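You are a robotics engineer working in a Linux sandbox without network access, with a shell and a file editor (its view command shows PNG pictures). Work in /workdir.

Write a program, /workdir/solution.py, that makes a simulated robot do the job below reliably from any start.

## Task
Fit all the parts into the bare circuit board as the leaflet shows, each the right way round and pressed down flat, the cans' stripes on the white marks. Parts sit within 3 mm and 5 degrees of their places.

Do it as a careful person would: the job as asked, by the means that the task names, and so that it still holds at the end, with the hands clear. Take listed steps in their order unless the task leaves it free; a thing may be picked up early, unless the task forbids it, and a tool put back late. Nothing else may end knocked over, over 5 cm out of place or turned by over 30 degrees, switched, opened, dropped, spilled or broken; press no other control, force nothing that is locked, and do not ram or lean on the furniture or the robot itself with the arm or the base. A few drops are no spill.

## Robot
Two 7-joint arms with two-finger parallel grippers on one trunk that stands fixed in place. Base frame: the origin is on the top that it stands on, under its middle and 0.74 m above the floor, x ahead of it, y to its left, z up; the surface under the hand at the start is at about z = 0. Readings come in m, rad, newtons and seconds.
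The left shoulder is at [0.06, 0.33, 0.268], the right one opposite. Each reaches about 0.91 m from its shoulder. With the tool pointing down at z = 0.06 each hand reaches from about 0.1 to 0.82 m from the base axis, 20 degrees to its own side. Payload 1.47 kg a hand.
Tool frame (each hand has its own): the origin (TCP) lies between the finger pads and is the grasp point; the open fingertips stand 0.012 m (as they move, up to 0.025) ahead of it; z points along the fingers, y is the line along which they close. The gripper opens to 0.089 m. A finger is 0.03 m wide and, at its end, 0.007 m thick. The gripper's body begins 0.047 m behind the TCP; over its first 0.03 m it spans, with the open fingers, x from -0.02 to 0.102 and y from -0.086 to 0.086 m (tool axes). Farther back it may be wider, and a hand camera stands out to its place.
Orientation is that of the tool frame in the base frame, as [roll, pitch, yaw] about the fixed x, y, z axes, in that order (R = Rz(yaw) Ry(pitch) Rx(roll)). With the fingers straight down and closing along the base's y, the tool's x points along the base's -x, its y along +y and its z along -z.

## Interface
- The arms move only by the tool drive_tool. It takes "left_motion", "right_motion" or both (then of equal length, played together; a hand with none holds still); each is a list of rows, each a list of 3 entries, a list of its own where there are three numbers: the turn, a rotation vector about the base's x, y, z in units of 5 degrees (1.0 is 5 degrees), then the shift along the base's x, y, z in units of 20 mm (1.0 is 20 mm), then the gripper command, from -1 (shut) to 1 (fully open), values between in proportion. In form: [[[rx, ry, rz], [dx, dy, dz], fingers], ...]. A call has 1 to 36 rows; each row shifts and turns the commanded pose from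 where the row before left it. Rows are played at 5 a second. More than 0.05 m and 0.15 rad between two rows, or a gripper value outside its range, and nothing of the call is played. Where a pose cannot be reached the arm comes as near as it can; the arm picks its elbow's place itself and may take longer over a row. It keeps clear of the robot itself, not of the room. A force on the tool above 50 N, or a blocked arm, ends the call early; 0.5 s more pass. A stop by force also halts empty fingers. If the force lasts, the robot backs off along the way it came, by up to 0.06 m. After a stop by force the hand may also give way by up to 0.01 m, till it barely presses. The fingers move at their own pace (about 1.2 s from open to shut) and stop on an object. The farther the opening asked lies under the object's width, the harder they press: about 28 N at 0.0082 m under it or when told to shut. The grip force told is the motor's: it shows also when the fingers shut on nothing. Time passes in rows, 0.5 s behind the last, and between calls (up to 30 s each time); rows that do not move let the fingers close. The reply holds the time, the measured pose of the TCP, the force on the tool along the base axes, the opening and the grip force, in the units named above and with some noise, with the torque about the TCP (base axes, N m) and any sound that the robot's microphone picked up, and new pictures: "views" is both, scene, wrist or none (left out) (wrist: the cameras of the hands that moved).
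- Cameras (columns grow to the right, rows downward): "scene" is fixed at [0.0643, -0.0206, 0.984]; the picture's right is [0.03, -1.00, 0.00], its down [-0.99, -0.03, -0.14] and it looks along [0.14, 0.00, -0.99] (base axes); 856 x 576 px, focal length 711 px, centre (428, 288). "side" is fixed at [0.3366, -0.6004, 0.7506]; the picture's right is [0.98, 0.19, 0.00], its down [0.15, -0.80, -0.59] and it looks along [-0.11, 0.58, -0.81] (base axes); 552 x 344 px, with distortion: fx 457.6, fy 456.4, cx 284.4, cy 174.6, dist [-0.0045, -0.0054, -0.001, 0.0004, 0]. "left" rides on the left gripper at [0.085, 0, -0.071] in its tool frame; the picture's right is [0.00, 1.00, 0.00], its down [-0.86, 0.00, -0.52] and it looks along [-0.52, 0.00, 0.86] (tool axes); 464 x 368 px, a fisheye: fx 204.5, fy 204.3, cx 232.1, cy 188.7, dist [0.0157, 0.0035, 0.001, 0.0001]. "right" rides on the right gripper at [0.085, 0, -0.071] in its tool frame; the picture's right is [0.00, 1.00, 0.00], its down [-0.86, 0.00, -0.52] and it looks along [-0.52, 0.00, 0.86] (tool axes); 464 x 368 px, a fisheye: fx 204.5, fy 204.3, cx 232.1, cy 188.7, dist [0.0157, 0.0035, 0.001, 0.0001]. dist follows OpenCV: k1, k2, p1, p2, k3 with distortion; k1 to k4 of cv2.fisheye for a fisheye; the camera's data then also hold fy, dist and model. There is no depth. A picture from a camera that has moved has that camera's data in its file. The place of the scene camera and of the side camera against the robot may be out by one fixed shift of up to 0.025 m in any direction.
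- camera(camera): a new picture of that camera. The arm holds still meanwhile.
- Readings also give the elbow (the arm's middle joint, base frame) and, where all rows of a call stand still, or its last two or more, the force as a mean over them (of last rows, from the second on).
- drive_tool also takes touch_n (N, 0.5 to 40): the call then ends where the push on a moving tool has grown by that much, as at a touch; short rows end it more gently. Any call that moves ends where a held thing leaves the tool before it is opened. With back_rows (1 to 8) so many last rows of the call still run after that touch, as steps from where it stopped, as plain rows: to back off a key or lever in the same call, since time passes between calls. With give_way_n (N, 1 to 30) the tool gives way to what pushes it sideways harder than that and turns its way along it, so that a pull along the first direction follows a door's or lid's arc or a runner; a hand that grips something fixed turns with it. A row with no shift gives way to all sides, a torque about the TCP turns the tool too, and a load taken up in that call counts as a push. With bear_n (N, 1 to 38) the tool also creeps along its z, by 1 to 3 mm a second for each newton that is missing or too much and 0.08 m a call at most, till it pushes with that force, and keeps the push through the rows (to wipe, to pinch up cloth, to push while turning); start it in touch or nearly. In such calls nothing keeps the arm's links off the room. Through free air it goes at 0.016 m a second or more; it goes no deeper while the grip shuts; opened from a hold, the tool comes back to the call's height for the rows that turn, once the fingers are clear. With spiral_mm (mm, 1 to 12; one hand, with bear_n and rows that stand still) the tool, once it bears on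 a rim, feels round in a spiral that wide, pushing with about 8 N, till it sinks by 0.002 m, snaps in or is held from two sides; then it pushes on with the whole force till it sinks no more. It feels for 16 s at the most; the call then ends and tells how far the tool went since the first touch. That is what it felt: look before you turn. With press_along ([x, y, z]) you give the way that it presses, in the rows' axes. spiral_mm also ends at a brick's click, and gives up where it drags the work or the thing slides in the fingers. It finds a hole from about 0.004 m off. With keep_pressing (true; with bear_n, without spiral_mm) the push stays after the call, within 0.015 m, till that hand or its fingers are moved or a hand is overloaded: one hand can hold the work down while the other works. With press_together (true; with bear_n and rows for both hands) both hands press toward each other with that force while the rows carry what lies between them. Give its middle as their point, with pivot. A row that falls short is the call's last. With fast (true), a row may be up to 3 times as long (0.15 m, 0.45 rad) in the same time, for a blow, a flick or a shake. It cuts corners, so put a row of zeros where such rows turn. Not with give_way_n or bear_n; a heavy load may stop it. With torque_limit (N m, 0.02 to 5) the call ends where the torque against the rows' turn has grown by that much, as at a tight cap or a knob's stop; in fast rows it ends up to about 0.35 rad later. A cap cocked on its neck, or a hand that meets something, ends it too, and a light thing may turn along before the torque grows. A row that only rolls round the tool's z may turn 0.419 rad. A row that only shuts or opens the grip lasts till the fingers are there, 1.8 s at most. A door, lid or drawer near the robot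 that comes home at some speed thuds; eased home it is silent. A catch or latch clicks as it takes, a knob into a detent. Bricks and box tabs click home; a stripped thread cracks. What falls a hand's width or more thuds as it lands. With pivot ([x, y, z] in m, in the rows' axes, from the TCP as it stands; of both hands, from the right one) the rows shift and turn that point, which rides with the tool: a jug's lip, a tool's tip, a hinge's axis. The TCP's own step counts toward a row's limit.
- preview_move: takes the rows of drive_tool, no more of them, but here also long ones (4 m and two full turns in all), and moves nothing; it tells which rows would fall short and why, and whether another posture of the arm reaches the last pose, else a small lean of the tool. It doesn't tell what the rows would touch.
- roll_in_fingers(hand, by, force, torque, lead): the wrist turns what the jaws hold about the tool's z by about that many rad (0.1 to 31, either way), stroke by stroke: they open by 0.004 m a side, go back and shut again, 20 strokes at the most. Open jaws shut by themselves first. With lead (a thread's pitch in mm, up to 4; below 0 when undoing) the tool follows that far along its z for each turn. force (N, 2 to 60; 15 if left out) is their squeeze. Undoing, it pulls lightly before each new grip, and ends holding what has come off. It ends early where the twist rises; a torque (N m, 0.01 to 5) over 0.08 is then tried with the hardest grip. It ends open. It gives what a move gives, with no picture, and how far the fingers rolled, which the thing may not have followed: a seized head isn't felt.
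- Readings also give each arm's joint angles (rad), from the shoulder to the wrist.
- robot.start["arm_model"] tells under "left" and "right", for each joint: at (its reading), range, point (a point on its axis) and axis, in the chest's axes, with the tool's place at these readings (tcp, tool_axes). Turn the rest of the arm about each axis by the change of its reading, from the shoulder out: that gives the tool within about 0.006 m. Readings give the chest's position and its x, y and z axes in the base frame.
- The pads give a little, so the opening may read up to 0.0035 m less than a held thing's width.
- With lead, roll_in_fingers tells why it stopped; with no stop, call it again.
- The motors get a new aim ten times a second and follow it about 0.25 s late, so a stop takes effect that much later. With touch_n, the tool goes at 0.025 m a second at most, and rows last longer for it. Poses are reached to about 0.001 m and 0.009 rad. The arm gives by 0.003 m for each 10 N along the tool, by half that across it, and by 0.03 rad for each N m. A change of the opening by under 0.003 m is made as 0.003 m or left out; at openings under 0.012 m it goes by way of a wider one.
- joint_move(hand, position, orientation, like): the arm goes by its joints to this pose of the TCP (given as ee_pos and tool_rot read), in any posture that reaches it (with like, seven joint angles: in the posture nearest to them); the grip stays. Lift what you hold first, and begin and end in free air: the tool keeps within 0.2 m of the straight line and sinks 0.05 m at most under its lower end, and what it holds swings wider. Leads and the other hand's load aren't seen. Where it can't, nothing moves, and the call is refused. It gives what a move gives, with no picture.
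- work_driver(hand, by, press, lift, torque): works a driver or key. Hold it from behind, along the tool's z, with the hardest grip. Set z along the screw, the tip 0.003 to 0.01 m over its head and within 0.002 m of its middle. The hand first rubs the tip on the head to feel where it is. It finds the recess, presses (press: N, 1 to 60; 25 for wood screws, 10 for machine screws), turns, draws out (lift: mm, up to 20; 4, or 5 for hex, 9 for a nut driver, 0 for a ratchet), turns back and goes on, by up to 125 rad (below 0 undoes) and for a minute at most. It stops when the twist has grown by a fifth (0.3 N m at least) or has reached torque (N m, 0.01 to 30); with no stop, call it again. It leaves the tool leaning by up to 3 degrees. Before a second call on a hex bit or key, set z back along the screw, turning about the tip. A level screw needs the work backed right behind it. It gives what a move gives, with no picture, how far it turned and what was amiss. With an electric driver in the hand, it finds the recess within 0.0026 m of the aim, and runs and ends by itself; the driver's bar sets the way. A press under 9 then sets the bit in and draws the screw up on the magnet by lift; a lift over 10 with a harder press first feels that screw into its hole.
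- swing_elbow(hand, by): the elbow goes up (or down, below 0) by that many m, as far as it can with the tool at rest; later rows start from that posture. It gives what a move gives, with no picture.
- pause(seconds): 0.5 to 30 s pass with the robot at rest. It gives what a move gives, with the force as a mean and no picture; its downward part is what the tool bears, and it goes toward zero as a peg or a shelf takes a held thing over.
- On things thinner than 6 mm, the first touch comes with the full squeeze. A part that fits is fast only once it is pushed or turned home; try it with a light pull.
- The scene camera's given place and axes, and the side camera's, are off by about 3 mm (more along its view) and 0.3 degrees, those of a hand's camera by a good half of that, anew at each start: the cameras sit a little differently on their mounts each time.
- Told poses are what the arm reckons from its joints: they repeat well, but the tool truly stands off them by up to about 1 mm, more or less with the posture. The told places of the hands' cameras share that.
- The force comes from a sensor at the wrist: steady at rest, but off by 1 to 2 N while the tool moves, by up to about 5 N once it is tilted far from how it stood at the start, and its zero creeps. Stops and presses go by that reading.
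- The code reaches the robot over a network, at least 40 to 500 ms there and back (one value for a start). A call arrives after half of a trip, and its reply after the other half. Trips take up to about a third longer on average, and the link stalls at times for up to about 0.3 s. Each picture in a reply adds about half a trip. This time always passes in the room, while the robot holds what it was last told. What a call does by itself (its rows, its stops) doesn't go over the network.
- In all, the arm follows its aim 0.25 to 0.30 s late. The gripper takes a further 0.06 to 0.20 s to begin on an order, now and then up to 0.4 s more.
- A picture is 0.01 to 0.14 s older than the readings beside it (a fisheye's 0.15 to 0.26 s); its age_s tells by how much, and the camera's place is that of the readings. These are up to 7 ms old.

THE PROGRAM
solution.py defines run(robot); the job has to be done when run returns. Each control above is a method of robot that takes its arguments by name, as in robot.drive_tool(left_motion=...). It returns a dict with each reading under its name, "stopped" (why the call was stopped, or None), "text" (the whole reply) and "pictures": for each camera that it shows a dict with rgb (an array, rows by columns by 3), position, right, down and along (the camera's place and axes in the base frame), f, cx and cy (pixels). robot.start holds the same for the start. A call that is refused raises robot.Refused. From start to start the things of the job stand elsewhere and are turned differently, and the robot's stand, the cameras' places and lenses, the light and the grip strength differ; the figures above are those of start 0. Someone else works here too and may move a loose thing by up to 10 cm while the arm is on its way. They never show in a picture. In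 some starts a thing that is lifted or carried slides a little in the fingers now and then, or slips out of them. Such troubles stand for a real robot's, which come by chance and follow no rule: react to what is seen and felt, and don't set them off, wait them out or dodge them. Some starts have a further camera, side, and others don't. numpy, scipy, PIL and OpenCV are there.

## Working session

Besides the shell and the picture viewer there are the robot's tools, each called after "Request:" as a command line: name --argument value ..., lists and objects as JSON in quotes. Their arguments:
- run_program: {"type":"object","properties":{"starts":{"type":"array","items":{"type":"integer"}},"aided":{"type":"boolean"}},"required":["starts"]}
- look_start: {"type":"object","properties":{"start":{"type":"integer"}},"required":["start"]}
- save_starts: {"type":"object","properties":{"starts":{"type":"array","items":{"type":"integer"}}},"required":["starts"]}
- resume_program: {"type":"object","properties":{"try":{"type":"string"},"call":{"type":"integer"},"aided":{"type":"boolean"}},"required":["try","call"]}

Start 0 reads:
time: 0.0
left_ee_pos: [0.4141, 0.2065, 0.2776]
left_tool_rot: [-3.141, 0.0, -3.141]
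left_contact_force: [0.0, 0.0, 0.0]
left_torque: [0.0, 0.0, 0.0]
left_opening: 0.0888
left_finger_force: 0.1
left_joint angles: [0.661, -0.363, -0.281, 2.244, -0.105, 1.25, -2.712]
left_elbow: [0.0239, 0.3759, 0.56]
right_ee_pos: [0.4455, -0.1248, 0.2595]
right_tool_rot: [-3.141, 0.0, -3.141]
right_contact_force: [0.0, 0.0, 0.0]
right_torque: [0.0, 0.0, 0.0]
right_opening: 0.0888
right_finger_force: 0.0
right_joint angles: [0.731, -0.133, -0.23, 2.091, -0.033, 1.18, -2.627]
right_elbow: [0.0768, -0.3311, 0.5651]
chest position: [0.0001, 0.0, 0.2681]
chest axes: [[1.0, 0.0, 0.0], [0.0, 1.0, 0.0], [0.0, 0.0, 1.0]]
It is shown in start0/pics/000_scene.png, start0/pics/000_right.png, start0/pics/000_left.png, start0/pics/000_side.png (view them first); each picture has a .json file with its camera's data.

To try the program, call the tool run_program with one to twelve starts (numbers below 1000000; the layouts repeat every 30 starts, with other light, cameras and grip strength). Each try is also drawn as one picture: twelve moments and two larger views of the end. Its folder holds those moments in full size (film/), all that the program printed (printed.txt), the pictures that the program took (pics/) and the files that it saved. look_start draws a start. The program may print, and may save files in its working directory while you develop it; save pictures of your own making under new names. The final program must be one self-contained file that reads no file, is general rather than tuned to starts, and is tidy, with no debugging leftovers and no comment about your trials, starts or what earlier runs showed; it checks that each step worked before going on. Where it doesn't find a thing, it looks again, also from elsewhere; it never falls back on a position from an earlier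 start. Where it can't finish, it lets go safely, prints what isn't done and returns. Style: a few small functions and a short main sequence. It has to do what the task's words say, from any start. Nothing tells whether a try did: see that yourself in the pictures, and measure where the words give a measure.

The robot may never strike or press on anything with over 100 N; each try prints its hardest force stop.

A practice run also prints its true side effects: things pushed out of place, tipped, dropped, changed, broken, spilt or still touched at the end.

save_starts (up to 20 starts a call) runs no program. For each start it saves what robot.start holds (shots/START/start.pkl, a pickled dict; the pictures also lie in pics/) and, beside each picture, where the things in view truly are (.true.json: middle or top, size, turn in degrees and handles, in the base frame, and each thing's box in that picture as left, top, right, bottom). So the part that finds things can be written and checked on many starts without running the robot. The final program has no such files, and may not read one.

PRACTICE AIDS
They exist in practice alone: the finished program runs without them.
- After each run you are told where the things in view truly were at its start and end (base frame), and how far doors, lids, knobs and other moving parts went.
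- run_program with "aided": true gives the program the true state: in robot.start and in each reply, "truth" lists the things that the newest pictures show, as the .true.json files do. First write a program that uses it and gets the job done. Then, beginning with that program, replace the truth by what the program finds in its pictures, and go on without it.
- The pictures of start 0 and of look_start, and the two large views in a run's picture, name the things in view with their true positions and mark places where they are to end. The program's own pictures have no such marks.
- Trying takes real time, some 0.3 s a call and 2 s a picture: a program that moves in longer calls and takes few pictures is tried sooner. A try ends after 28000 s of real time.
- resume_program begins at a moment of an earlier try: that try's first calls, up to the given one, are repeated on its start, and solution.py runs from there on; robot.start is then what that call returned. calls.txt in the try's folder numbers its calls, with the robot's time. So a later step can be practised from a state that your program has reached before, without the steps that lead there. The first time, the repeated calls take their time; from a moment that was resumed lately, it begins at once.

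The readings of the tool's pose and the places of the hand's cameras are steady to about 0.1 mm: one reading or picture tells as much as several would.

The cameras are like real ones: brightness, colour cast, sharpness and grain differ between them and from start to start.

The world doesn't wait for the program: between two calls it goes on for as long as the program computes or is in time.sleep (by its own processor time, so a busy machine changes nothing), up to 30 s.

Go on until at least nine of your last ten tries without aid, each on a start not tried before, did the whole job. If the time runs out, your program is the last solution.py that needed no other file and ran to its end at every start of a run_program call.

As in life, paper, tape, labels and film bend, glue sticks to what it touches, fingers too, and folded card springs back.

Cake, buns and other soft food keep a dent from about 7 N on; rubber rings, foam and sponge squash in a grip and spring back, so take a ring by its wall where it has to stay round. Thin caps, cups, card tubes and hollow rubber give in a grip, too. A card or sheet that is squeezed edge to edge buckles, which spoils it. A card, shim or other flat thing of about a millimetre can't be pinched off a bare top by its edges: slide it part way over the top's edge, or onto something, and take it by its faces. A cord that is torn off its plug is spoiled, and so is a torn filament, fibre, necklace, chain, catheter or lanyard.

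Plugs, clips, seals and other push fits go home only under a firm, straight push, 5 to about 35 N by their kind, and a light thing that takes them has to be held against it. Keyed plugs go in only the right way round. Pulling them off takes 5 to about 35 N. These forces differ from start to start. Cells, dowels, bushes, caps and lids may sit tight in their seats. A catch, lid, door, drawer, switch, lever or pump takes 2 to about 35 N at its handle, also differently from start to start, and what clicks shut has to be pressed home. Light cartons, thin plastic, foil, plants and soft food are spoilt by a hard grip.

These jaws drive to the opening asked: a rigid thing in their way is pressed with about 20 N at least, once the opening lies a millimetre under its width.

```bash
cd /workdir; ls -laR . | head -50; cat start0/pics/*.json; nproc; free -g; python3 -c "import cv2,scipy,numpy;print(cv2.__version__,scipy.__version__,numpy.__version__)"; pip list 2>/dev/null
```

```text
.:
total 16
drwxr-xr-x  4 agent agent 4096 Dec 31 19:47 .
drwxr-xr-x 22 root  root  4096 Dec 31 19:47 ..
drwxr-xr-x  2 agent agent 4096 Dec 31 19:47 pics
drwxr-xr-x  3 agent agent 4096 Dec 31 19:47 start0

./pics:
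total 8
drwxr-xr-x 2 agent agent 4096 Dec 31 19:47 .
drwxr-xr-x 4 agent agent 4096 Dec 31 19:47 ..

./start0:
total 12
drwxr-xr-x 3 agent agent 4096 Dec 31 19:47 .
drwxr-xr-x 4 agent agent 4096 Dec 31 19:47 ..
drwxr-xr-x 2 agent agent 4096 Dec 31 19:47 pics

./start0/pics:
total 1416
drwxr-xr-x 2 agent agent   4096 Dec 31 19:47 .
drwxr-xr-x 3 agent agent   4096 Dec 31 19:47 ..
-rw-r--r-- 1 agent agent    269 Jan  1  1970 000_left.json
-rw-r--r-- 1 agent agent 229356 Jan  1  1970 000_left.png
-rw-r--r-- 1 agent agent    266 Jan  1  1970 000_right.json
-rw-r--r-- 1 agent agent 273945 Jan  1  1970 000_right.png
-rw-r--r-- 1 agent agent    198 Jan  1  1970 000_scene.json
-rw-r--r-- 1 agent agent 593786 Jan  1  1970 000_scene.png
-rw-r--r-- 1 agent agent    277 Jan  1  1970 000_side.json
-rw-r--r-- 1 agent agent 325159 Jan  1  1970 000_side.png
{"position": [0.3294, 0.2061, 0.3484], "right": [-0.0005, 1.0, 0.0003], "down": [0.8561, 0.0003, 0.5168], "along": [0.5168, 0.0005, -0.8561], "f": 204.5, "cx": 232.1, "cy": 188.7, "fy": 204.3, "dist": [0.0157, 0.0035, 0.001, 0.0001], "model": "fisheye", "age_s": 0.196}{"position": [0.3603, -0.1261, 0.3294], "right": [-0.0007, 1.0, 0.0], "down": [0.8559, 0.0006, 0.5172], "along": [0.5172, 0.0003, -0.8559], "f": 204.5, "cx": 232.1, "cy": 188.7, "fy": 204.3, "dist": [0.0157, 0.0035, 0.001, 0.0001], "model": "fisheye", "age_s": 0.18}{"position": [0.0643, -0.0206, 0.984], "right": [0.0338, -0.9994, 0.0], "down": [-0.9895, -0.0335, -0.1403], "along": [0.1403, 0.0047, -0.9901], "f": 710.6, "cx": 428.0, "cy": 288.0, "age_s": 0.045}{"position": [0.3366, -0.6004, 0.7506], "right": [0.9825, 0.1865, 0.0], "down": [0.1512, -0.7964, -0.5855], "along": [-0.1092, 0.5752, -0.8107], "f": 457.6, "cx": 284.4, "cy": 174.6, "fy": 456.4, "dist": [-0.0045, -0.0054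, -0.001, 0.0004, 0], "model": "radial", "age_s": 0.028}2
               total        used        free      shared  buff/cache   available
Mem:               3           0           3           0           0           3
Swap:              0           0           0
4.12.0 1.16.1 2.3.5
```

View /workdir/start0/pics/000_scene.png

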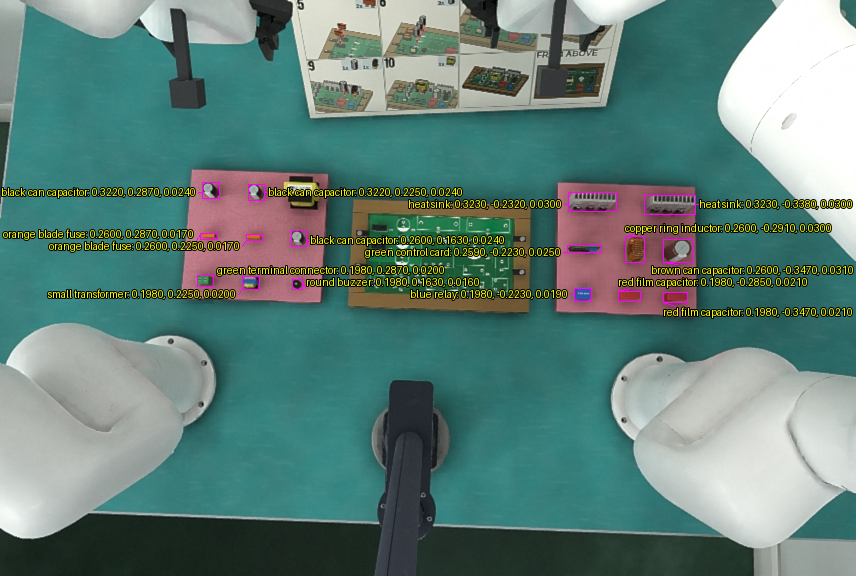

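View /workdir/start0/pics/000_right.png

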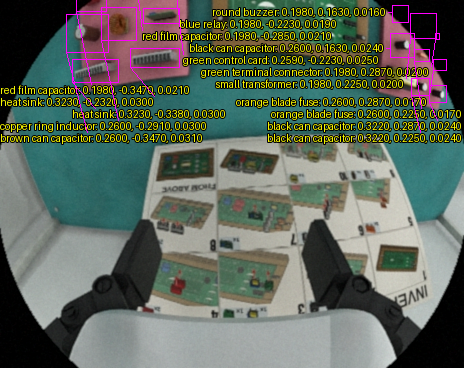

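View /workdir/start0/pics/000_left.png

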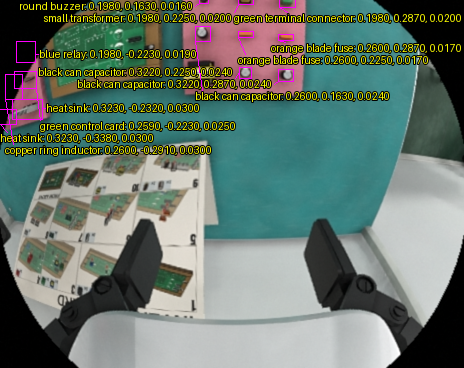

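View /workdir/start0/pics/000_side.png

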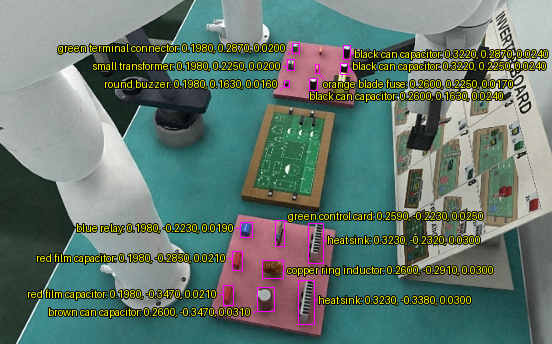

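Request:
save_starts --starts '[0,1,2,3,4,5,6,7,8,9,10,11,12,13,14,15,16,17,18,19]'

```text
shots/0: start.pkl, pics/000_scene.true.json, pics/000_right.true.json, pics/000_left.true.json, pics/000_side.true.json
shots/1: start.pkl, pics/000_scene.true.json, pics/000_right.true.json, pics/000_left.true.json, pics/000_side.true.json
shots/2: start.pkl, pics/000_scene.true.json, pics/000_right.true.json, pics/000_left.true.json, pics/000_side.true.json
shots/3: start.pkl, pics/000_scene.true.json, pics/000_right.true.json, pics/000_left.true.json, pics/000_side.true.json
shots/4: start.pkl, pics/000_scene.true.json, pics/000_right.true.json, pics/000_left.true.json, pics/000_side.true.json
shots/5: start.pkl, pics/000_scene.true.json, pics/000_right.true.json, pics/000_left.true.json, pics/000_side.true.json
shots/6: start.pkl, pics/000_scene.true.json, pics/000_right.true.json, pics/000_left.true.json, pics/000_side.true.json
shots/7: start.pkl, pics/000_scene.true.json, pics/000_right.true.json, pics/000_left.true.json, pics/000_side.true.json
shots/8: start.pkl, pics/000_scene.true.json, pics/000_right.true.json, pics/000_left.true.json, pics/000_side.true.json
shots/9: start.pkl, pics/000_scene.true.json, pics/000_right.true.json, pics/000_left.true.json, pics/000_side.true.json
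shots/10: start.pkl, pics/000_scene.true.json, pics/000_right.true.json, pics/000_left.true.json, pics/000_side.true.json
shots/11: start.pkl, pics/000_scene.true.json, pics/000_right.true.json, pics/000_left.true.json, pics/000_side.true.json
shots/12: start.pkl, pics/000_scene.true.json, pics/000_right.true.json, pics/000_left.true.json, pics/000_side.true.json
shots/13: start.pkl, pics/000_scene.true.json, pics/000_right.true.json, pics/000_left.true.json, pics/000_side.true.json
shots/14: start.pkl, pics/000_scene.true.json, pics/000_right.true.json, pics/000_left.true.json, pics/000_side.true.json
shots/15: start.pkl, pics/000_scene.true.json, pics/000_right.true.json, pics/000_left.true.json, pics/000_side.true.json
shots/16: start.pkl, pics/000_scene.true.json, pics/000_right.true.json, pics/000_left.true.json, pics/000_side.true.json
shots/17: start.pkl, pics/000_scene.true.json, pics/000_right.true.json, pics/000_left.true.json, pics/000_side.true.json
shots/18: start.pkl, pics/000_scene.true.json, pics/000_right.true.json, pics/000_left.true.json, pics/000_side.true.json
shots/19: start.pkl, pics/000_scene.true.json, pics/000_right.true.json, pics/000_left.true.json, pics/000_side.true.json
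```

Request:
look_start --start 1

```text
time: 0.0
left_ee_pos: [0.4722, 0.2499, 0.248]
left_tool_rot: [3.14, 0.0, -3.14]
left_contact_force: [0.0, 0.0, 0.0]
left_torque: [0.0, 0.0, 0.0]
left_opening: 0.0887
left_finger_force: 0.0
left_joint angles: [1.543, -0.532, -1.152, 2.147, -0.508, 1.272, -2.529]
left_elbow: [0.104, 0.4621, 0.5312]
right_ee_pos: [0.373, -0.1197, 0.308]
right_tool_rot: [-3.142, 0.0, 3.141]
right_contact_force: [0.0, 0.0, 0.0]
right_torque: [0.0, 0.0, 0.0]
right_opening: 0.0887
right_finger_force: 0.0
right_joint angles: [0.906, -0.36, -0.265, 2.157, -0.096, 1.333, -2.461]
right_elbow: [0.0359, -0.3822, 0.56]
chest position: [-0.0001, -0.0, 0.268]
chest axes: [[1.0, 0.0, 0.0], [0.0, 1.0, 0.0], [0.0, 0.0, 1.0]]
pictures: runs/002_start1/pics/000_scene.png, runs/002_start1/pics/000_right.png, runs/002_start1/pics/000_left.png, runs/002_start1/pics/000_side.png
```

Request:
save_starts --starts '[20,21,22,23,24,25,26,27,28,29]'

```text
shots/20: start.pkl, pics/000_scene.true.json, pics/000_right.true.json, pics/000_left.true.json, pics/000_side.true.json
shots/21: start.pkl, pics/000_scene.true.json, pics/000_right.true.json, pics/000_left.true.json, pics/000_side.true.json
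shots/22: start.pkl, pics/000_scene.true.json, pics/000_right.true.json, pics/000_left.true.json, pics/000_side.true.json
shots/23: start.pkl, pics/000_scene.true.json, pics/000_right.true.json, pics/000_left.true.json, pics/000_side.true.json
shots/24: start.pkl, pics/000_scene.true.json, pics/000_right.true.json, pics/000_left.true.json, pics/000_side.true.json
shots/25: start.pkl, pics/000_scene.true.json, pics/000_right.true.json, pics/000_left.true.json, pics/000_side.true.json
shots/26: start.pkl, pics/000_scene.true.json, pics/000_right.true.json, pics/000_left.true.json, pics/000_side.true.json
shots/27: start.pkl, pics/000_scene.true.json, pics/000_right.true.json, pics/000_left.true.json, pics/000_side.true.json
shots/28: start.pkl, pics/000_scene.true.json, pics/000_right.true.json, pics/000_left.true.json, pics/000_side.true.json
shots/29: start.pkl, pics/000_scene.true.json, pics/000_right.true.json, pics/000_left.true.json, pics/000_side.true.json
```

```bash
cd /workdir; ls -R shots/0 runs; cat shots/0/pics/000_scene.true.json; echo; python3 -c "
import pickle
s=pickle.load(open('shots/0/start.pkl','rb'))
for k,v in s.items():
    if k=='pictures':
        for c,p in v.items(): print(c,{kk:(vv if kk!='rgb' else vv.shape) for kk,vv in p.items()})
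    else: print(k,repr(v))
"
```

```text
runs:
002_start1

runs/002_start1:
pics

runs/002_start1/pics:
000_left.json
000_left.png
000_right.json
000_right.png
000_scene.json
000_scene.png
000_side.json
000_side.png

shots/0:
pics
start.pkl

shots/0/pics:
000_left.json
000_left.png
000_left.true.json
000_right.json
000_right.png
000_right.true.json
000_scene.json
000_scene.png
000_scene.true.json
000_side.json
000_side.png
000_side.true.json
{"time_s": 0.0, "things": [{"name": "round buzzer", "centre": [0.198, 0.163, 0.016], "size": [0.012, 0.012, 0.016], "yaw": -90.0, "tilt": 0, "foot_top_z": [0.008, 0.024], "box": [292, 279, 302, 289]}, {"name": "blue relay", "centre": [0.198, -0.223, 0.019], "size": [0.019, 0.015, 0.022], "yaw": -90.0, "tilt": 0, "foot_top_z": [0.008, 0.03], "box": [574, 288, 591, 301]}, {"name": "green terminal connector", "centre": [0.198, 0.287, 0.02], "size": [0.016, 0.012, 0.023], "yaw": -90.0, "tilt": 0, "foot_top_z": [0.008, 0.031], "box": [197, 275, 213, 286]}, {"name": "small transformer", "centre": [0.198, 0.225, 0.02], "size": [0.019, 0.016, 0.024], "yaw": -90.0, "tilt": 0, "foot_top_z": [0.008, 0.032], "box": [242, 276, 259, 289]}, {"name": "red film capacitor", "centre": [0.198, -0.285, 0.021], "size": [0.026, 0.011, 0.026], "yaw": -90.0, "tilt": 0, "foot_top_z": [0.008, 0.034], "box": [618, 291, 640, 301]}, {"name": "red film capacitor", "centre": [0.198, -0.347, 0.021], "size": [0.026, 0.011, 0.026], "yaw": -90.0, "tilt": 0, "foot_top_z": [0.008, 0.034], "box": [663, 292, 687, 302]}, {"name": "orange blade fuse", "centre": [0.26, 0.287, 0.017], "size": [0.019, 0.006, 0.019], "yaw": -90.0, "tilt": 0, "foot_top_z": [0.008, 0.027], "box": [200, 233, 217, 239]}, {"name": "orange blade fuse", "centre": [0.26, 0.225, 0.017], "size": [0.019,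 0.006, 0.019], "yaw": -90.0, "tilt": 0, "foot_top_z": [0.008, 0.027], "box": [246, 234, 262, 240]}, {"name": "black can capacitor", "centre": [0.322, 0.287, 0.024], "size": [0.016, 0.016, 0.032], "yaw": -90.0, "tilt": 0, "foot_top_z": [0.008, 0.04], "box": [202, 182, 219, 198]}, {"name": "black can capacitor", "centre": [0.322, 0.225, 0.024], "size": [0.016, 0.016, 0.032], "yaw": -90.0, "tilt": 0, "foot_top_z": [0.008, 0.04], "box": [248, 184, 264, 200]}, {"name": "black can capacitor", "centre": [0.26, 0.163, 0.024], "size": [0.016, 0.016, 0.032], "yaw": -90.0, "tilt": 0, "foot_top_z": [0.008, 0.04], "box": [291, 230, 306, 246]}, {"name": "green control card", "centre": [0.259, -0.223, 0.025], "size": [0.04, 0.007, 0.034], "yaw": -90.0, "tilt": 0, "foot_top_z": [0.008, 0.042], "box": [567, 245, 601, 252]}, {"name": "heat sink", "centre": [0.323, -0.232, 0.03], "size": [0.056, 0.016, 0.044], "yaw": -90.0, "tilt": 0, "foot_top_z": [0.008, 0.052], "box": [568, 192, 616, 211]}, {"name": "heat sink", "centre": [0.323, -0.338, 0.03], "size": [0.056, 0.016, 0.044], "yaw": -90.0, "tilt": 0, "foot_top_z": [0.008, 0.052], "box": [644, 195, 695, 214]}, {"name": "copper ring inductor", "centre": [0.26, -0.291, 0.03], "size": [0.016, 0.036, 0.044], "yaw": -90.0, "tilt": 0, "foot_top_z": [0.008, 0.052], "box": [625, 236, 644, 262]}, {"name": "brown can capacitor", "centre": [0.26, -0.347, 0.031], "size": [0.025, 0.025, 0.046], "yaw": -90.0, "tilt": 0, "foot_top_z": [0.008, 0.054], "box": [663, 239, 692, 262]}]}
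stopped None
text 'time: 0.0\nleft_ee_pos: [0.4141, 0.2065, 0.2776]\nleft_tool_rot: [-3.141, 0.0, -3.141]\nleft_contact_force: [0.0, 0.0, 0.0]\nleft_torque: [0.0, 0.0, 0.0]\nleft_opening: 0.0888\nleft_finger_force: 0.1\nleft_joint angles: [0.661, -0.363, -0.281, 2.244, -0.105, 1.25, -2.712]\nleft_elbow: [0.0239, 0.3759, 0.56]\nright_ee_pos: [0.4455, -0.1248, 0.2595]\nright_tool_rot: [-3.141, 0.0, -3.141]\nright_contact_force: [0.0, 0.0, 0.0]\nright_torque: [0.0, 0.0, 0.0]\nright_opening: 0.0888\nright_finger_force: 0.0\nright_joint angles: [0.731, -0.133, -0.23, 2.091, -0.033, 1.18, -2.627]\nright_elbow: [0.0768, -0.3311, 0.5651]\nchest position: [0.0001, 0.0, 0.2681]\nchest axes: [[1.0, 0.0, 0.0], [0.0, 1.0, 0.0], [0.0, 0.0, 1.0]]'
time 0.0
left_ee_pos [0.4141, 0.2065, 0.2776]
left_tool_rot [-3.141, 0.0, -3.141]
left_contact_force [0.0, 0.0, 0.0]
left_torque [0.0, 0.0, 0.0]
left_opening 0.0888
left_finger_force 0.1
left_joint angles [0.661, -0.363, -0.281, 2.244, -0.105, 1.25, -2.712]
left_elbow [0.0239, 0.3759, 0.56]
right_ee_pos [0.4455, -0.1248, 0.2595]
right_tool_rot [-3.141, 0.0, -3.141]
right_contact_force [0.0, 0.0, 0.0]
right_torque [0.0, 0.0, 0.0]
right_opening 0.0888
right_finger_force 0.0
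right_joint angles [0.731, -0.133, -0.23, 2.091, -0.033, 1.18, -2.627]
right_elbow [0.0768, -0.3311, 0.5651]
chest position [0.0001, 0.0, 0.2681]
chest axes [[1.0, 0.0, 0.0], [0.0, 1.0, 0.0], [0.0, 0.0, 1.0]]
scene {'position': array([ 0.0643, -0.0206,  0.984 ]), 'right': array([ 0.0338, -0.9994,  0.    ]), 'down': array([-0.9895, -0.0335, -0.1403]), 'along': array([ 0.1403,  0.0047, -0.9901]), 'f': 710.6, 'cx': 428.0, 'cy': 288.0, 'age_s': 0.045, 'rgb': (576, 856, 3)}
right {'position': array([ 0.3603, -0.1261,  0.3294]), 'right': array([-7.e-04,  1.e+00,  0.e+00]), 'down': array([8.559e-01, 6.000e-04, 5.172e-01]), 'along': array([ 5.172e-01,  3.000e-04, -8.559e-01]), 'f': 204.5, 'cx': 232.1, 'cy': 188.7, 'fy': 204.3, 'dist': array([0.0157, 0.0035, 0.001 , 0.0001]), 'model': 'fisheye', 'age_s': 0.18, 'rgb': (368, 464, 3)}
left {'position': array([0.3294, 0.2061, 0.3484]), 'right': array([-5.e-04,  1.e+00,  3.e-04]), 'down': array([8.561e-01, 3.000e-04, 5.168e-01]), 'along': array([ 5.168e-01,  5.000e-04, -8.561e-01]), 'f': 204.5, 'cx': 232.1, 'cy': 188.7, 'fy': 204.3, 'dist': array([0.0157, 0.0035, 0.001 , 0.0001]), 'model': 'fisheye', 'age_s': 0.196, 'rgb': (368, 464, 3)}
side {'position': array([ 0.3366, -0.6004,  0.7506]), 'right': array([0.9825, 0.1865, 0.    ]), 'down': array([ 0.1512, -0.7964, -0.5855]), 'along': array([-0.1092,  0.5752, -0.8107]), 'f': 457.6, 'cx': 284.4, 'cy': 174.6, 'fy': 456.4, 'dist': array([-0.0045, -0.0054, -0.001 ,  0.0004,  0.    ]), 'model': 'radial', 'age_s': 0.028, 'rgb': (344, 552, 3)}
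arm_model {'left': {'at': [0.66113, -0.36233, -0.28187, 2.2438, -0.1042, 1.24878, -2.71189], 'range': [[-3.05433, 3.05433], [-2.02458, 2.05949], [-3.05433, 3.05433], [-0.05236, 3.15905], [-3.05433, 3.05433], [-1.65806, 3.10669], [-3.05433, 3.05433]], 'point': [[0.06, 0.33, 0.0], [0.06, 0.33, 0.0], [-0.022, 0.3938, 0.274], [0.0242, 0.3763, 0.2919], [0.3451, 0.2381, 0.2566], [0.3451, 0.2381, 0.2566], [0.4142, 0.2065, 0.1595]], 'axis': [[0.0, 0.0, -1.0], [0.614, 0.7893, 0.0], [0.2797, -0.2176, -0.9351], [0.3845, 0.9179, -0.0986], [-0.8623, 0.3952, 0.3166], [0.4167, 0.9091, 0.0001], [0.0001, -0.0002, 1.0]], 'slides': [False, False, False, False, False, False, False], 'tcp': [0.4142, 0.2065, 0.0097], 'tool_axes': [[-1.0, 0.0001, 0.0001], [0.0001, 1.0, 0.0002], [-0.0001, 0.0002, -1.0]]}, 'right': {'at': [0.73094, -0.13195, -0.22951, 2.09073, -0.03264, 1.17949, -2.6262], 'range': [[-3.05433, 3.05433], [-2.02458, 2.05949], [-3.05433, 3.05433], [-0.05236, 3.15905], [-3.05433, 3.05433], [-1.65806, 3.10669], [-3.05433, 3.05433]], 'point': [[0.06, -0.33, 0.0], [0.06, -0.33, 0.0], [0.0313, -0.3557, 0.2905], [0.077, -0.3308, 0.2972], [0.3794, -0.1623, 0.2382], [0.3794, -0.1623, 0.2382], [0.4455, -0.1248, 0.1413]], 'axis': [[0.0, 0.0, 1.0], [-0.6675, 0.7446, 0.0], [-0.098, -0.0879, 0.9913], [-0.4821, 0.8756, 0.03], [0.8043, 0.4558, -0.3813], [-0.4932, 0.8699, -0.0003], [0.0003, -0.0001, -1.0]], 'slides': [False, False, False, False, False, False, False], 'tcp': [0.4456, -0.1249, -0.0085], 'tool_axes': [[-1.0, -0.0003, -0.0003], [-0.0003, 1.0, -0.0001], [0.0003, -0.0001, -1.0]]}}
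```

View /workdir/runs/002_start1/pics/000_scene.png

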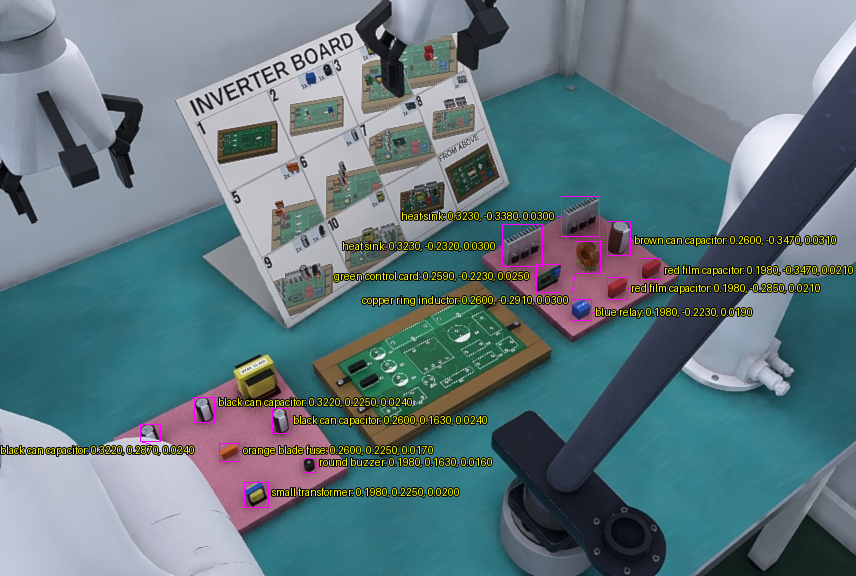

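```bash
cd /workdir; mkdir -p v; cat > v/a.py <<'E'
import pickle,json,numpy as np,cv2,glob
ims=[]
for i in range(30):
    s=pickle.load(open(f'shots/{i}/start.pkl','rb'))
    p=s['scene']
    print(i,[k for k in s if k in('scene','side','left','right','pictures')],p['position'],p['along'],p['f'],p['rgb'].shape,p.get('dist'),s['left']['rgb'].shape,s['left']['f'],s['left'].get('model'),s['left_ee_pos'],s['right_ee_pos'],s['chest position'])
    ims.append(cv2.resize(p['rgb'][:,:,::-1],(428,288),interpolation=cv2.INTER_AREA))
for k in range(2):
    m=np.vstack([np.hstack(ims[k*15+r*3:k*15+r*3+3]) for r in range(5)])
    cv2.imwrite(f'v/all{k}.png',m)
E
python3 v/a.py 2>&1 | tail -40 ; python3 -c "
import pickle
s=pickle.load(open('shots/0/start.pkl','rb'));print(s.keys())"
```

```text
Traceback (most recent call last):
  File "/workdir/v/a.py", line 5, in <module>
    p=s['scene']
      ~^^^^^^^^^
KeyError: 'scene'
dict_keys(['stopped', 'text', 'time', 'left_ee_pos', 'left_tool_rot', 'left_contact_force', 'left_torque', 'left_opening', 'left_finger_force', 'left_joint angles', 'left_elbow', 'right_ee_pos', 'right_tool_rot', 'right_contact_force', 'right_torque', 'right_opening', 'right_finger_force', 'right_joint angles', 'right_elbow', 'chest position', 'chest axes', 'pictures', 'arm_model'])
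```

```bash
cd /workdir; sed -i "s/p=s\['scene'\]/s.update(s['pictures']);p=s['scene']/" v/a.py; python3 v/a.py
```

```text
0 ['pictures', 'scene', 'right', 'left', 'side'] [ 0.0643 -0.0206  0.984 ] [ 0.1403  0.0047 -0.9901] 710.6 (576, 856, 3) None (368, 464, 3) 204.5 fisheye [0.4141, 0.2065, 0.2776] [0.4455, -0.1248, 0.2595] [0.0001, 0.0, 0.2681]
1 ['pictures', 'scene', 'right', 'left', 'side'] [-0.2634  0.3229  0.7458] [ 0.5812 -0.4088 -0.7036] 791.3 (576, 856, 3) None (368, 464, 3) 204.5 fisheye [0.4722, 0.2499, 0.248] [0.373, -0.1197, 0.308] [-0.0001, -0.0, 0.268]
2 ['pictures', 'scene', 'right', 'left', 'side'] [-0.069   0.3729  0.8672] [ 0.3576 -0.4184 -0.8349] 691.2 (576, 856, 3) None (368, 464, 3) 204.5 fisheye [0.4437, 0.2943, 0.2466] [0.4558, -0.0785, 0.2771] [-0.0, 0.0001, 0.268]
3 ['pictures', 'scene', 'right', 'left', 'side'] [-0.1108 -0.0816  0.9524] [ 0.4239  0.0999 -0.9002] 791.3 (576, 856, 3) None (368, 464, 3) 204.5 fisheye [0.351, 0.1745, 0.3525] [0.4497, -0.1092, 0.2742] [-0.0, -0.0001, 0.268]
4 ['pictures', 'scene', 'right', 'left', 'side'] [-0.1023 -0.1369  0.9467] [ 0.4153  0.1331 -0.8999] 791.3 (576, 856, 3) None (368, 464, 3) 204.5 fisheye [0.3463, 0.1828, 0.3422] [0.3753, -0.1112, 0.3441] [-0.0001, 0.0002, 0.2679]
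5 ['pictures', 'scene', 'right', 'left', 'side'] [-0.0533  0.0285  0.9646] [ 0.2887 -0.0287 -0.957 ] 699.6 (576, 856, 3) None (368, 464, 3) 204.5 fisheye [0.39, 0.2489, 0.3199] [0.3811, -0.0896, 0.3458] [-0.0, -0.0001, 0.268]
6 ['pictures', 'scene', 'right', 'left', 'side'] [-0.0586 -0.0425  0.9593] [ 0.3307  0.0332 -0.9431] 727.4 (576, 856, 3) None (368, 464, 3) 204.5 fisheye [0.3783, 0.2668, 0.3538] [0.3724, -0.1218, 0.2976] [-0.0, -0.0001, 0.2681]
7 ['pictures', 'scene', 'right', 'left', 'side'] [-0.1345  0.0272  0.9572] [ 0.3994 -0.0206 -0.9165] 784.0 (576, 856, 3) None (368, 464, 3) 204.5 fisheye [0.4336, 0.2977, 0.2713] [0.3876, -0.0558, 0.3408] [-0.0, -0.0001, 0.268]
8 ['pictures', 'scene', 'right', 'left', 'side'] [-0.1226 -0.0905  0.9474] [ 0.4355  0.0743 -0.8971] 791.3 (576, 856, 3) None (368, 464, 3) 204.5 fisheye [0.4045, 0.2251, 0.267] [0.386, -0.0673, 0.2917] [0.0, 0.0001, 0.2681]
9 ['pictures', 'scene', 'right', 'left', 'side'] [ 0.0031 -0.0573  0.999 ] [ 0.2471  0.1243 -0.961 ] 791.3 (576, 856, 3) None (368, 464, 3) 204.5 fisheye [0.3903, 0.2493, 0.2985] [0.3843, -0.0757, 0.3113] [0.0, -0.0001, 0.268]
10 ['pictures', 'scene', 'right', 'left', 'side'] [-0.0417 -0.1051  0.9625] [ 0.3314  0.1136 -0.9366] 791.3 (576, 856, 3) None (368, 464, 3) 204.5 fisheye [0.3458, 0.1846, 0.3472] [0.3798, -0.0952, 0.3316] [-0.0001, -0.0002, 0.268]
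11 ['pictures', 'scene', 'right', 'left', 'side'] [-0.0855  0.0044  0.766 ] [ 0.4545  0.0265 -0.8904] 355.5 (576, 856, 3) None (368, 464, 3) 204.5 fisheye [0.4231, 0.2983, 0.2566] [0.3733, -0.1185, 0.3382] [-0.0001, -0.0, 0.2679]
12 ['pictures', 'scene', 'right', 'left', 'side'] [-0.0172 -0.1234  0.9629] [ 0.2908  0.1984 -0.936 ] 669.2 (576, 856, 3) None (368, 464, 3) 204.5 fisheye [0.3806, 0.2631, 0.3136] [0.4447, -0.1286, 0.2771] [0.0001, 0.0001, 0.2679]
13 ['pictures', 'scene', 'right', 'left', 'side'] [-0.052  -0.0182  0.9628] [ 0.3122  0.0248 -0.9497] 783.2 (576, 856, 3) None (368, 464, 3) 204.5 fisheye [0.3459, 0.1834, 0.3477] [0.4373, -0.1522, 0.2843] [0.0001, -0.0002, 0.268]
14 ['pictures', 'scene', 'right', 'left', 'side'] [-0.0207  0.0172  1.0199] [ 2.572e-01 -4.000e-04 -9.664e-01] 728.3 (576, 856, 3) None (368, 464, 3) 204.5 fisheye [0.4702, 0.324, 0.2627] [0.4471, -0.1207, 0.2889] [-0.0, -0.0, 0.2681]
15 ['pictures', 'scene', 'right', 'left', 'side'] [-0.0245 -0.0759  0.9701] [ 0.2862  0.1337 -0.9488] 791.3 (576, 856, 3) None (368, 464, 3) 204.5 fisheye [0.4004, 0.2316, 0.2745] [0.4427, -0.1349, 0.2733] [0.0001, -0.0003, 0.268]
16 ['pictures', 'scene', 'right', 'left', 'side'] [-0.0772 -0.0302  0.779 ] [ 0.555  -0.2029 -0.8067] 333.9 (576, 856, 3) None (368, 464, 3) 204.5 fisheye [0.4498, 0.2827, 0.2614] [0.4565, -0.0741, 0.2621] [0.0001, -0.0001, 0.268]
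17 ['pictures', 'scene', 'right', 'left', 'side'] [ 0.0195 -0.0249  1.0085] [ 0.2442  0.0786 -0.9665] 791.3 (576, 856, 3) None (368, 464, 3) 204.5 fisheye [0.4459, 0.2263, 0.2498] [0.4407, -0.1397, 0.2856] [0.0001, -0.0001, 0.2681]
18 ['pictures', 'scene', 'right', 'left', 'side'] [-0.1972  0.3316  0.767 ] [ 0.548  -0.4    -0.7346] 656.1 (576, 856, 3) None (368, 464, 3) 204.5 fisheye [0.3478, 0.1798, 0.3384] [0.4939, -0.0909, 0.3487] [0.0, 0.0, 0.2682]
19 ['pictures', 'scene', 'right', 'left', 'side'] [-0.0411 -0.1076  0.9877] [ 0.3423  0.1121 -0.9329] 779.8 (576, 856, 3) None (368, 464, 3) 204.5 fisheye [0.4223, 0.3265, 0.2498] [0.378, -0.1012, 0.3153] [0.0001, 0.0, 0.2679]
20 ['pictures', 'scene', 'right', 'left', 'side'] [-0.0966  0.0018  0.9526] [ 3.423e-01  5.000e-04 -9.396e-01] 758.9 (576, 856, 3) None (368, 464, 3) 204.5 fisheye [0.3715, 0.2762, 0.3411] [0.3742, -0.1168, 0.3225] [0.0001, 0.0001, 0.268]
21 ['pictures', 'scene', 'right', 'left', 'side'] [-0.0474  0.0067  0.9597] [ 0.2971 -0.0139 -0.9548] 713.3 (576, 856, 3) None (368, 464, 3) 204.5 fisheye [0.385, 0.2571, 0.3507] [0.4493, -0.1091, 0.2586] [-0.0001, 0.0, 0.268]
22 ['pictures', 'scene', 'right', 'left', 'side'] [-0.0834  0.0526  0.9454] [ 0.3243 -0.0547 -0.9444] 661.2 (576, 856, 3) None (368, 464, 3) 204.5 fisheye [0.3909, 0.2474, 0.2997] [0.4425, -0.1367, 0.2655] [-0.0, 0.0001, 0.2681]
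23 ['pictures', 'scene', 'right', 'left', 'side'] [-0.057  -0.0721  0.9599] [ 0.3713  0.1276 -0.9197] 768.3 (576, 856, 3) None (368, 464, 3) 204.5 fisheye [0.4086, 0.2173, 0.3302] [0.4509, -0.1016, 0.2483] [-0.0, 0.0002, 0.268]
24 ['pictures', 'scene', 'right', 'left', 'side'] [0.2996 0.0064 1.    ] [-0.1245 -0.0209 -0.992 ] 791.3 (576, 856, 3) None (368, 464, 3) 204.5 fisheye [0.386, 0.2552, 0.3269] [0.4412, -0.1412, 0.2898] [-0.0001, 0.0001, 0.268]
25 ['pictures', 'scene', 'right', 'left', 'side'] [ 0.015  -0.07    0.9721] [ 0.2343  0.0616 -0.9702] 791.3 (576, 856, 3) None (368, 464, 3) 204.5 fisheye [0.38, 0.2628, 0.3059] [0.3792, -0.0991, 0.2908] [0.0001, 0.0, 0.2682]
26 ['pictures', 'scene', 'right', 'left', 'side'] [-0.0578 -0.1059  0.9807] [ 0.3678  0.1579 -0.9164] 791.3 (576, 856, 3) None (368, 464, 3) 204.5 fisheye [0.4062, 0.2221, 0.3061] [0.4444, -0.1284, 0.2883] [-0.0, 0.0001, 0.2678]
27 ['pictures', 'scene', 'right', 'left', 'side'] [-0.0108 -0.056   0.9725] [ 0.2577  0.0338 -0.9656] 791.3 (576, 856, 3) None (368, 464, 3) 204.5 fisheye [0.3843, 0.2591, 0.3033] [0.3789, -0.0988, 0.3457] [-0.0001, -0.0, 0.2681]
28 ['pictures', 'scene', 'right', 'left', 'side'] [-0.0789  0.1237  0.9814] [ 0.3076 -0.0935 -0.9469] 735.9 (576, 856, 3) None (368, 464, 3) 204.5 fisheye [0.4588, 0.3134, 0.2585] [0.3783, -0.1004, 0.3037] [0.0001, 0.0, 0.2679]
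29 ['pictures', 'scene', 'right', 'left', 'side'] [ 0.0393 -0.1006  0.9775] [ 0.2163  0.139  -0.9664] 776.1 (576, 856, 3) None (368, 464, 3) 204.5 fisheye [0.3683, 0.2804, 0.3367] [0.453, -0.095, 0.2742] [-0.0, 0.0001, 0.268]
```

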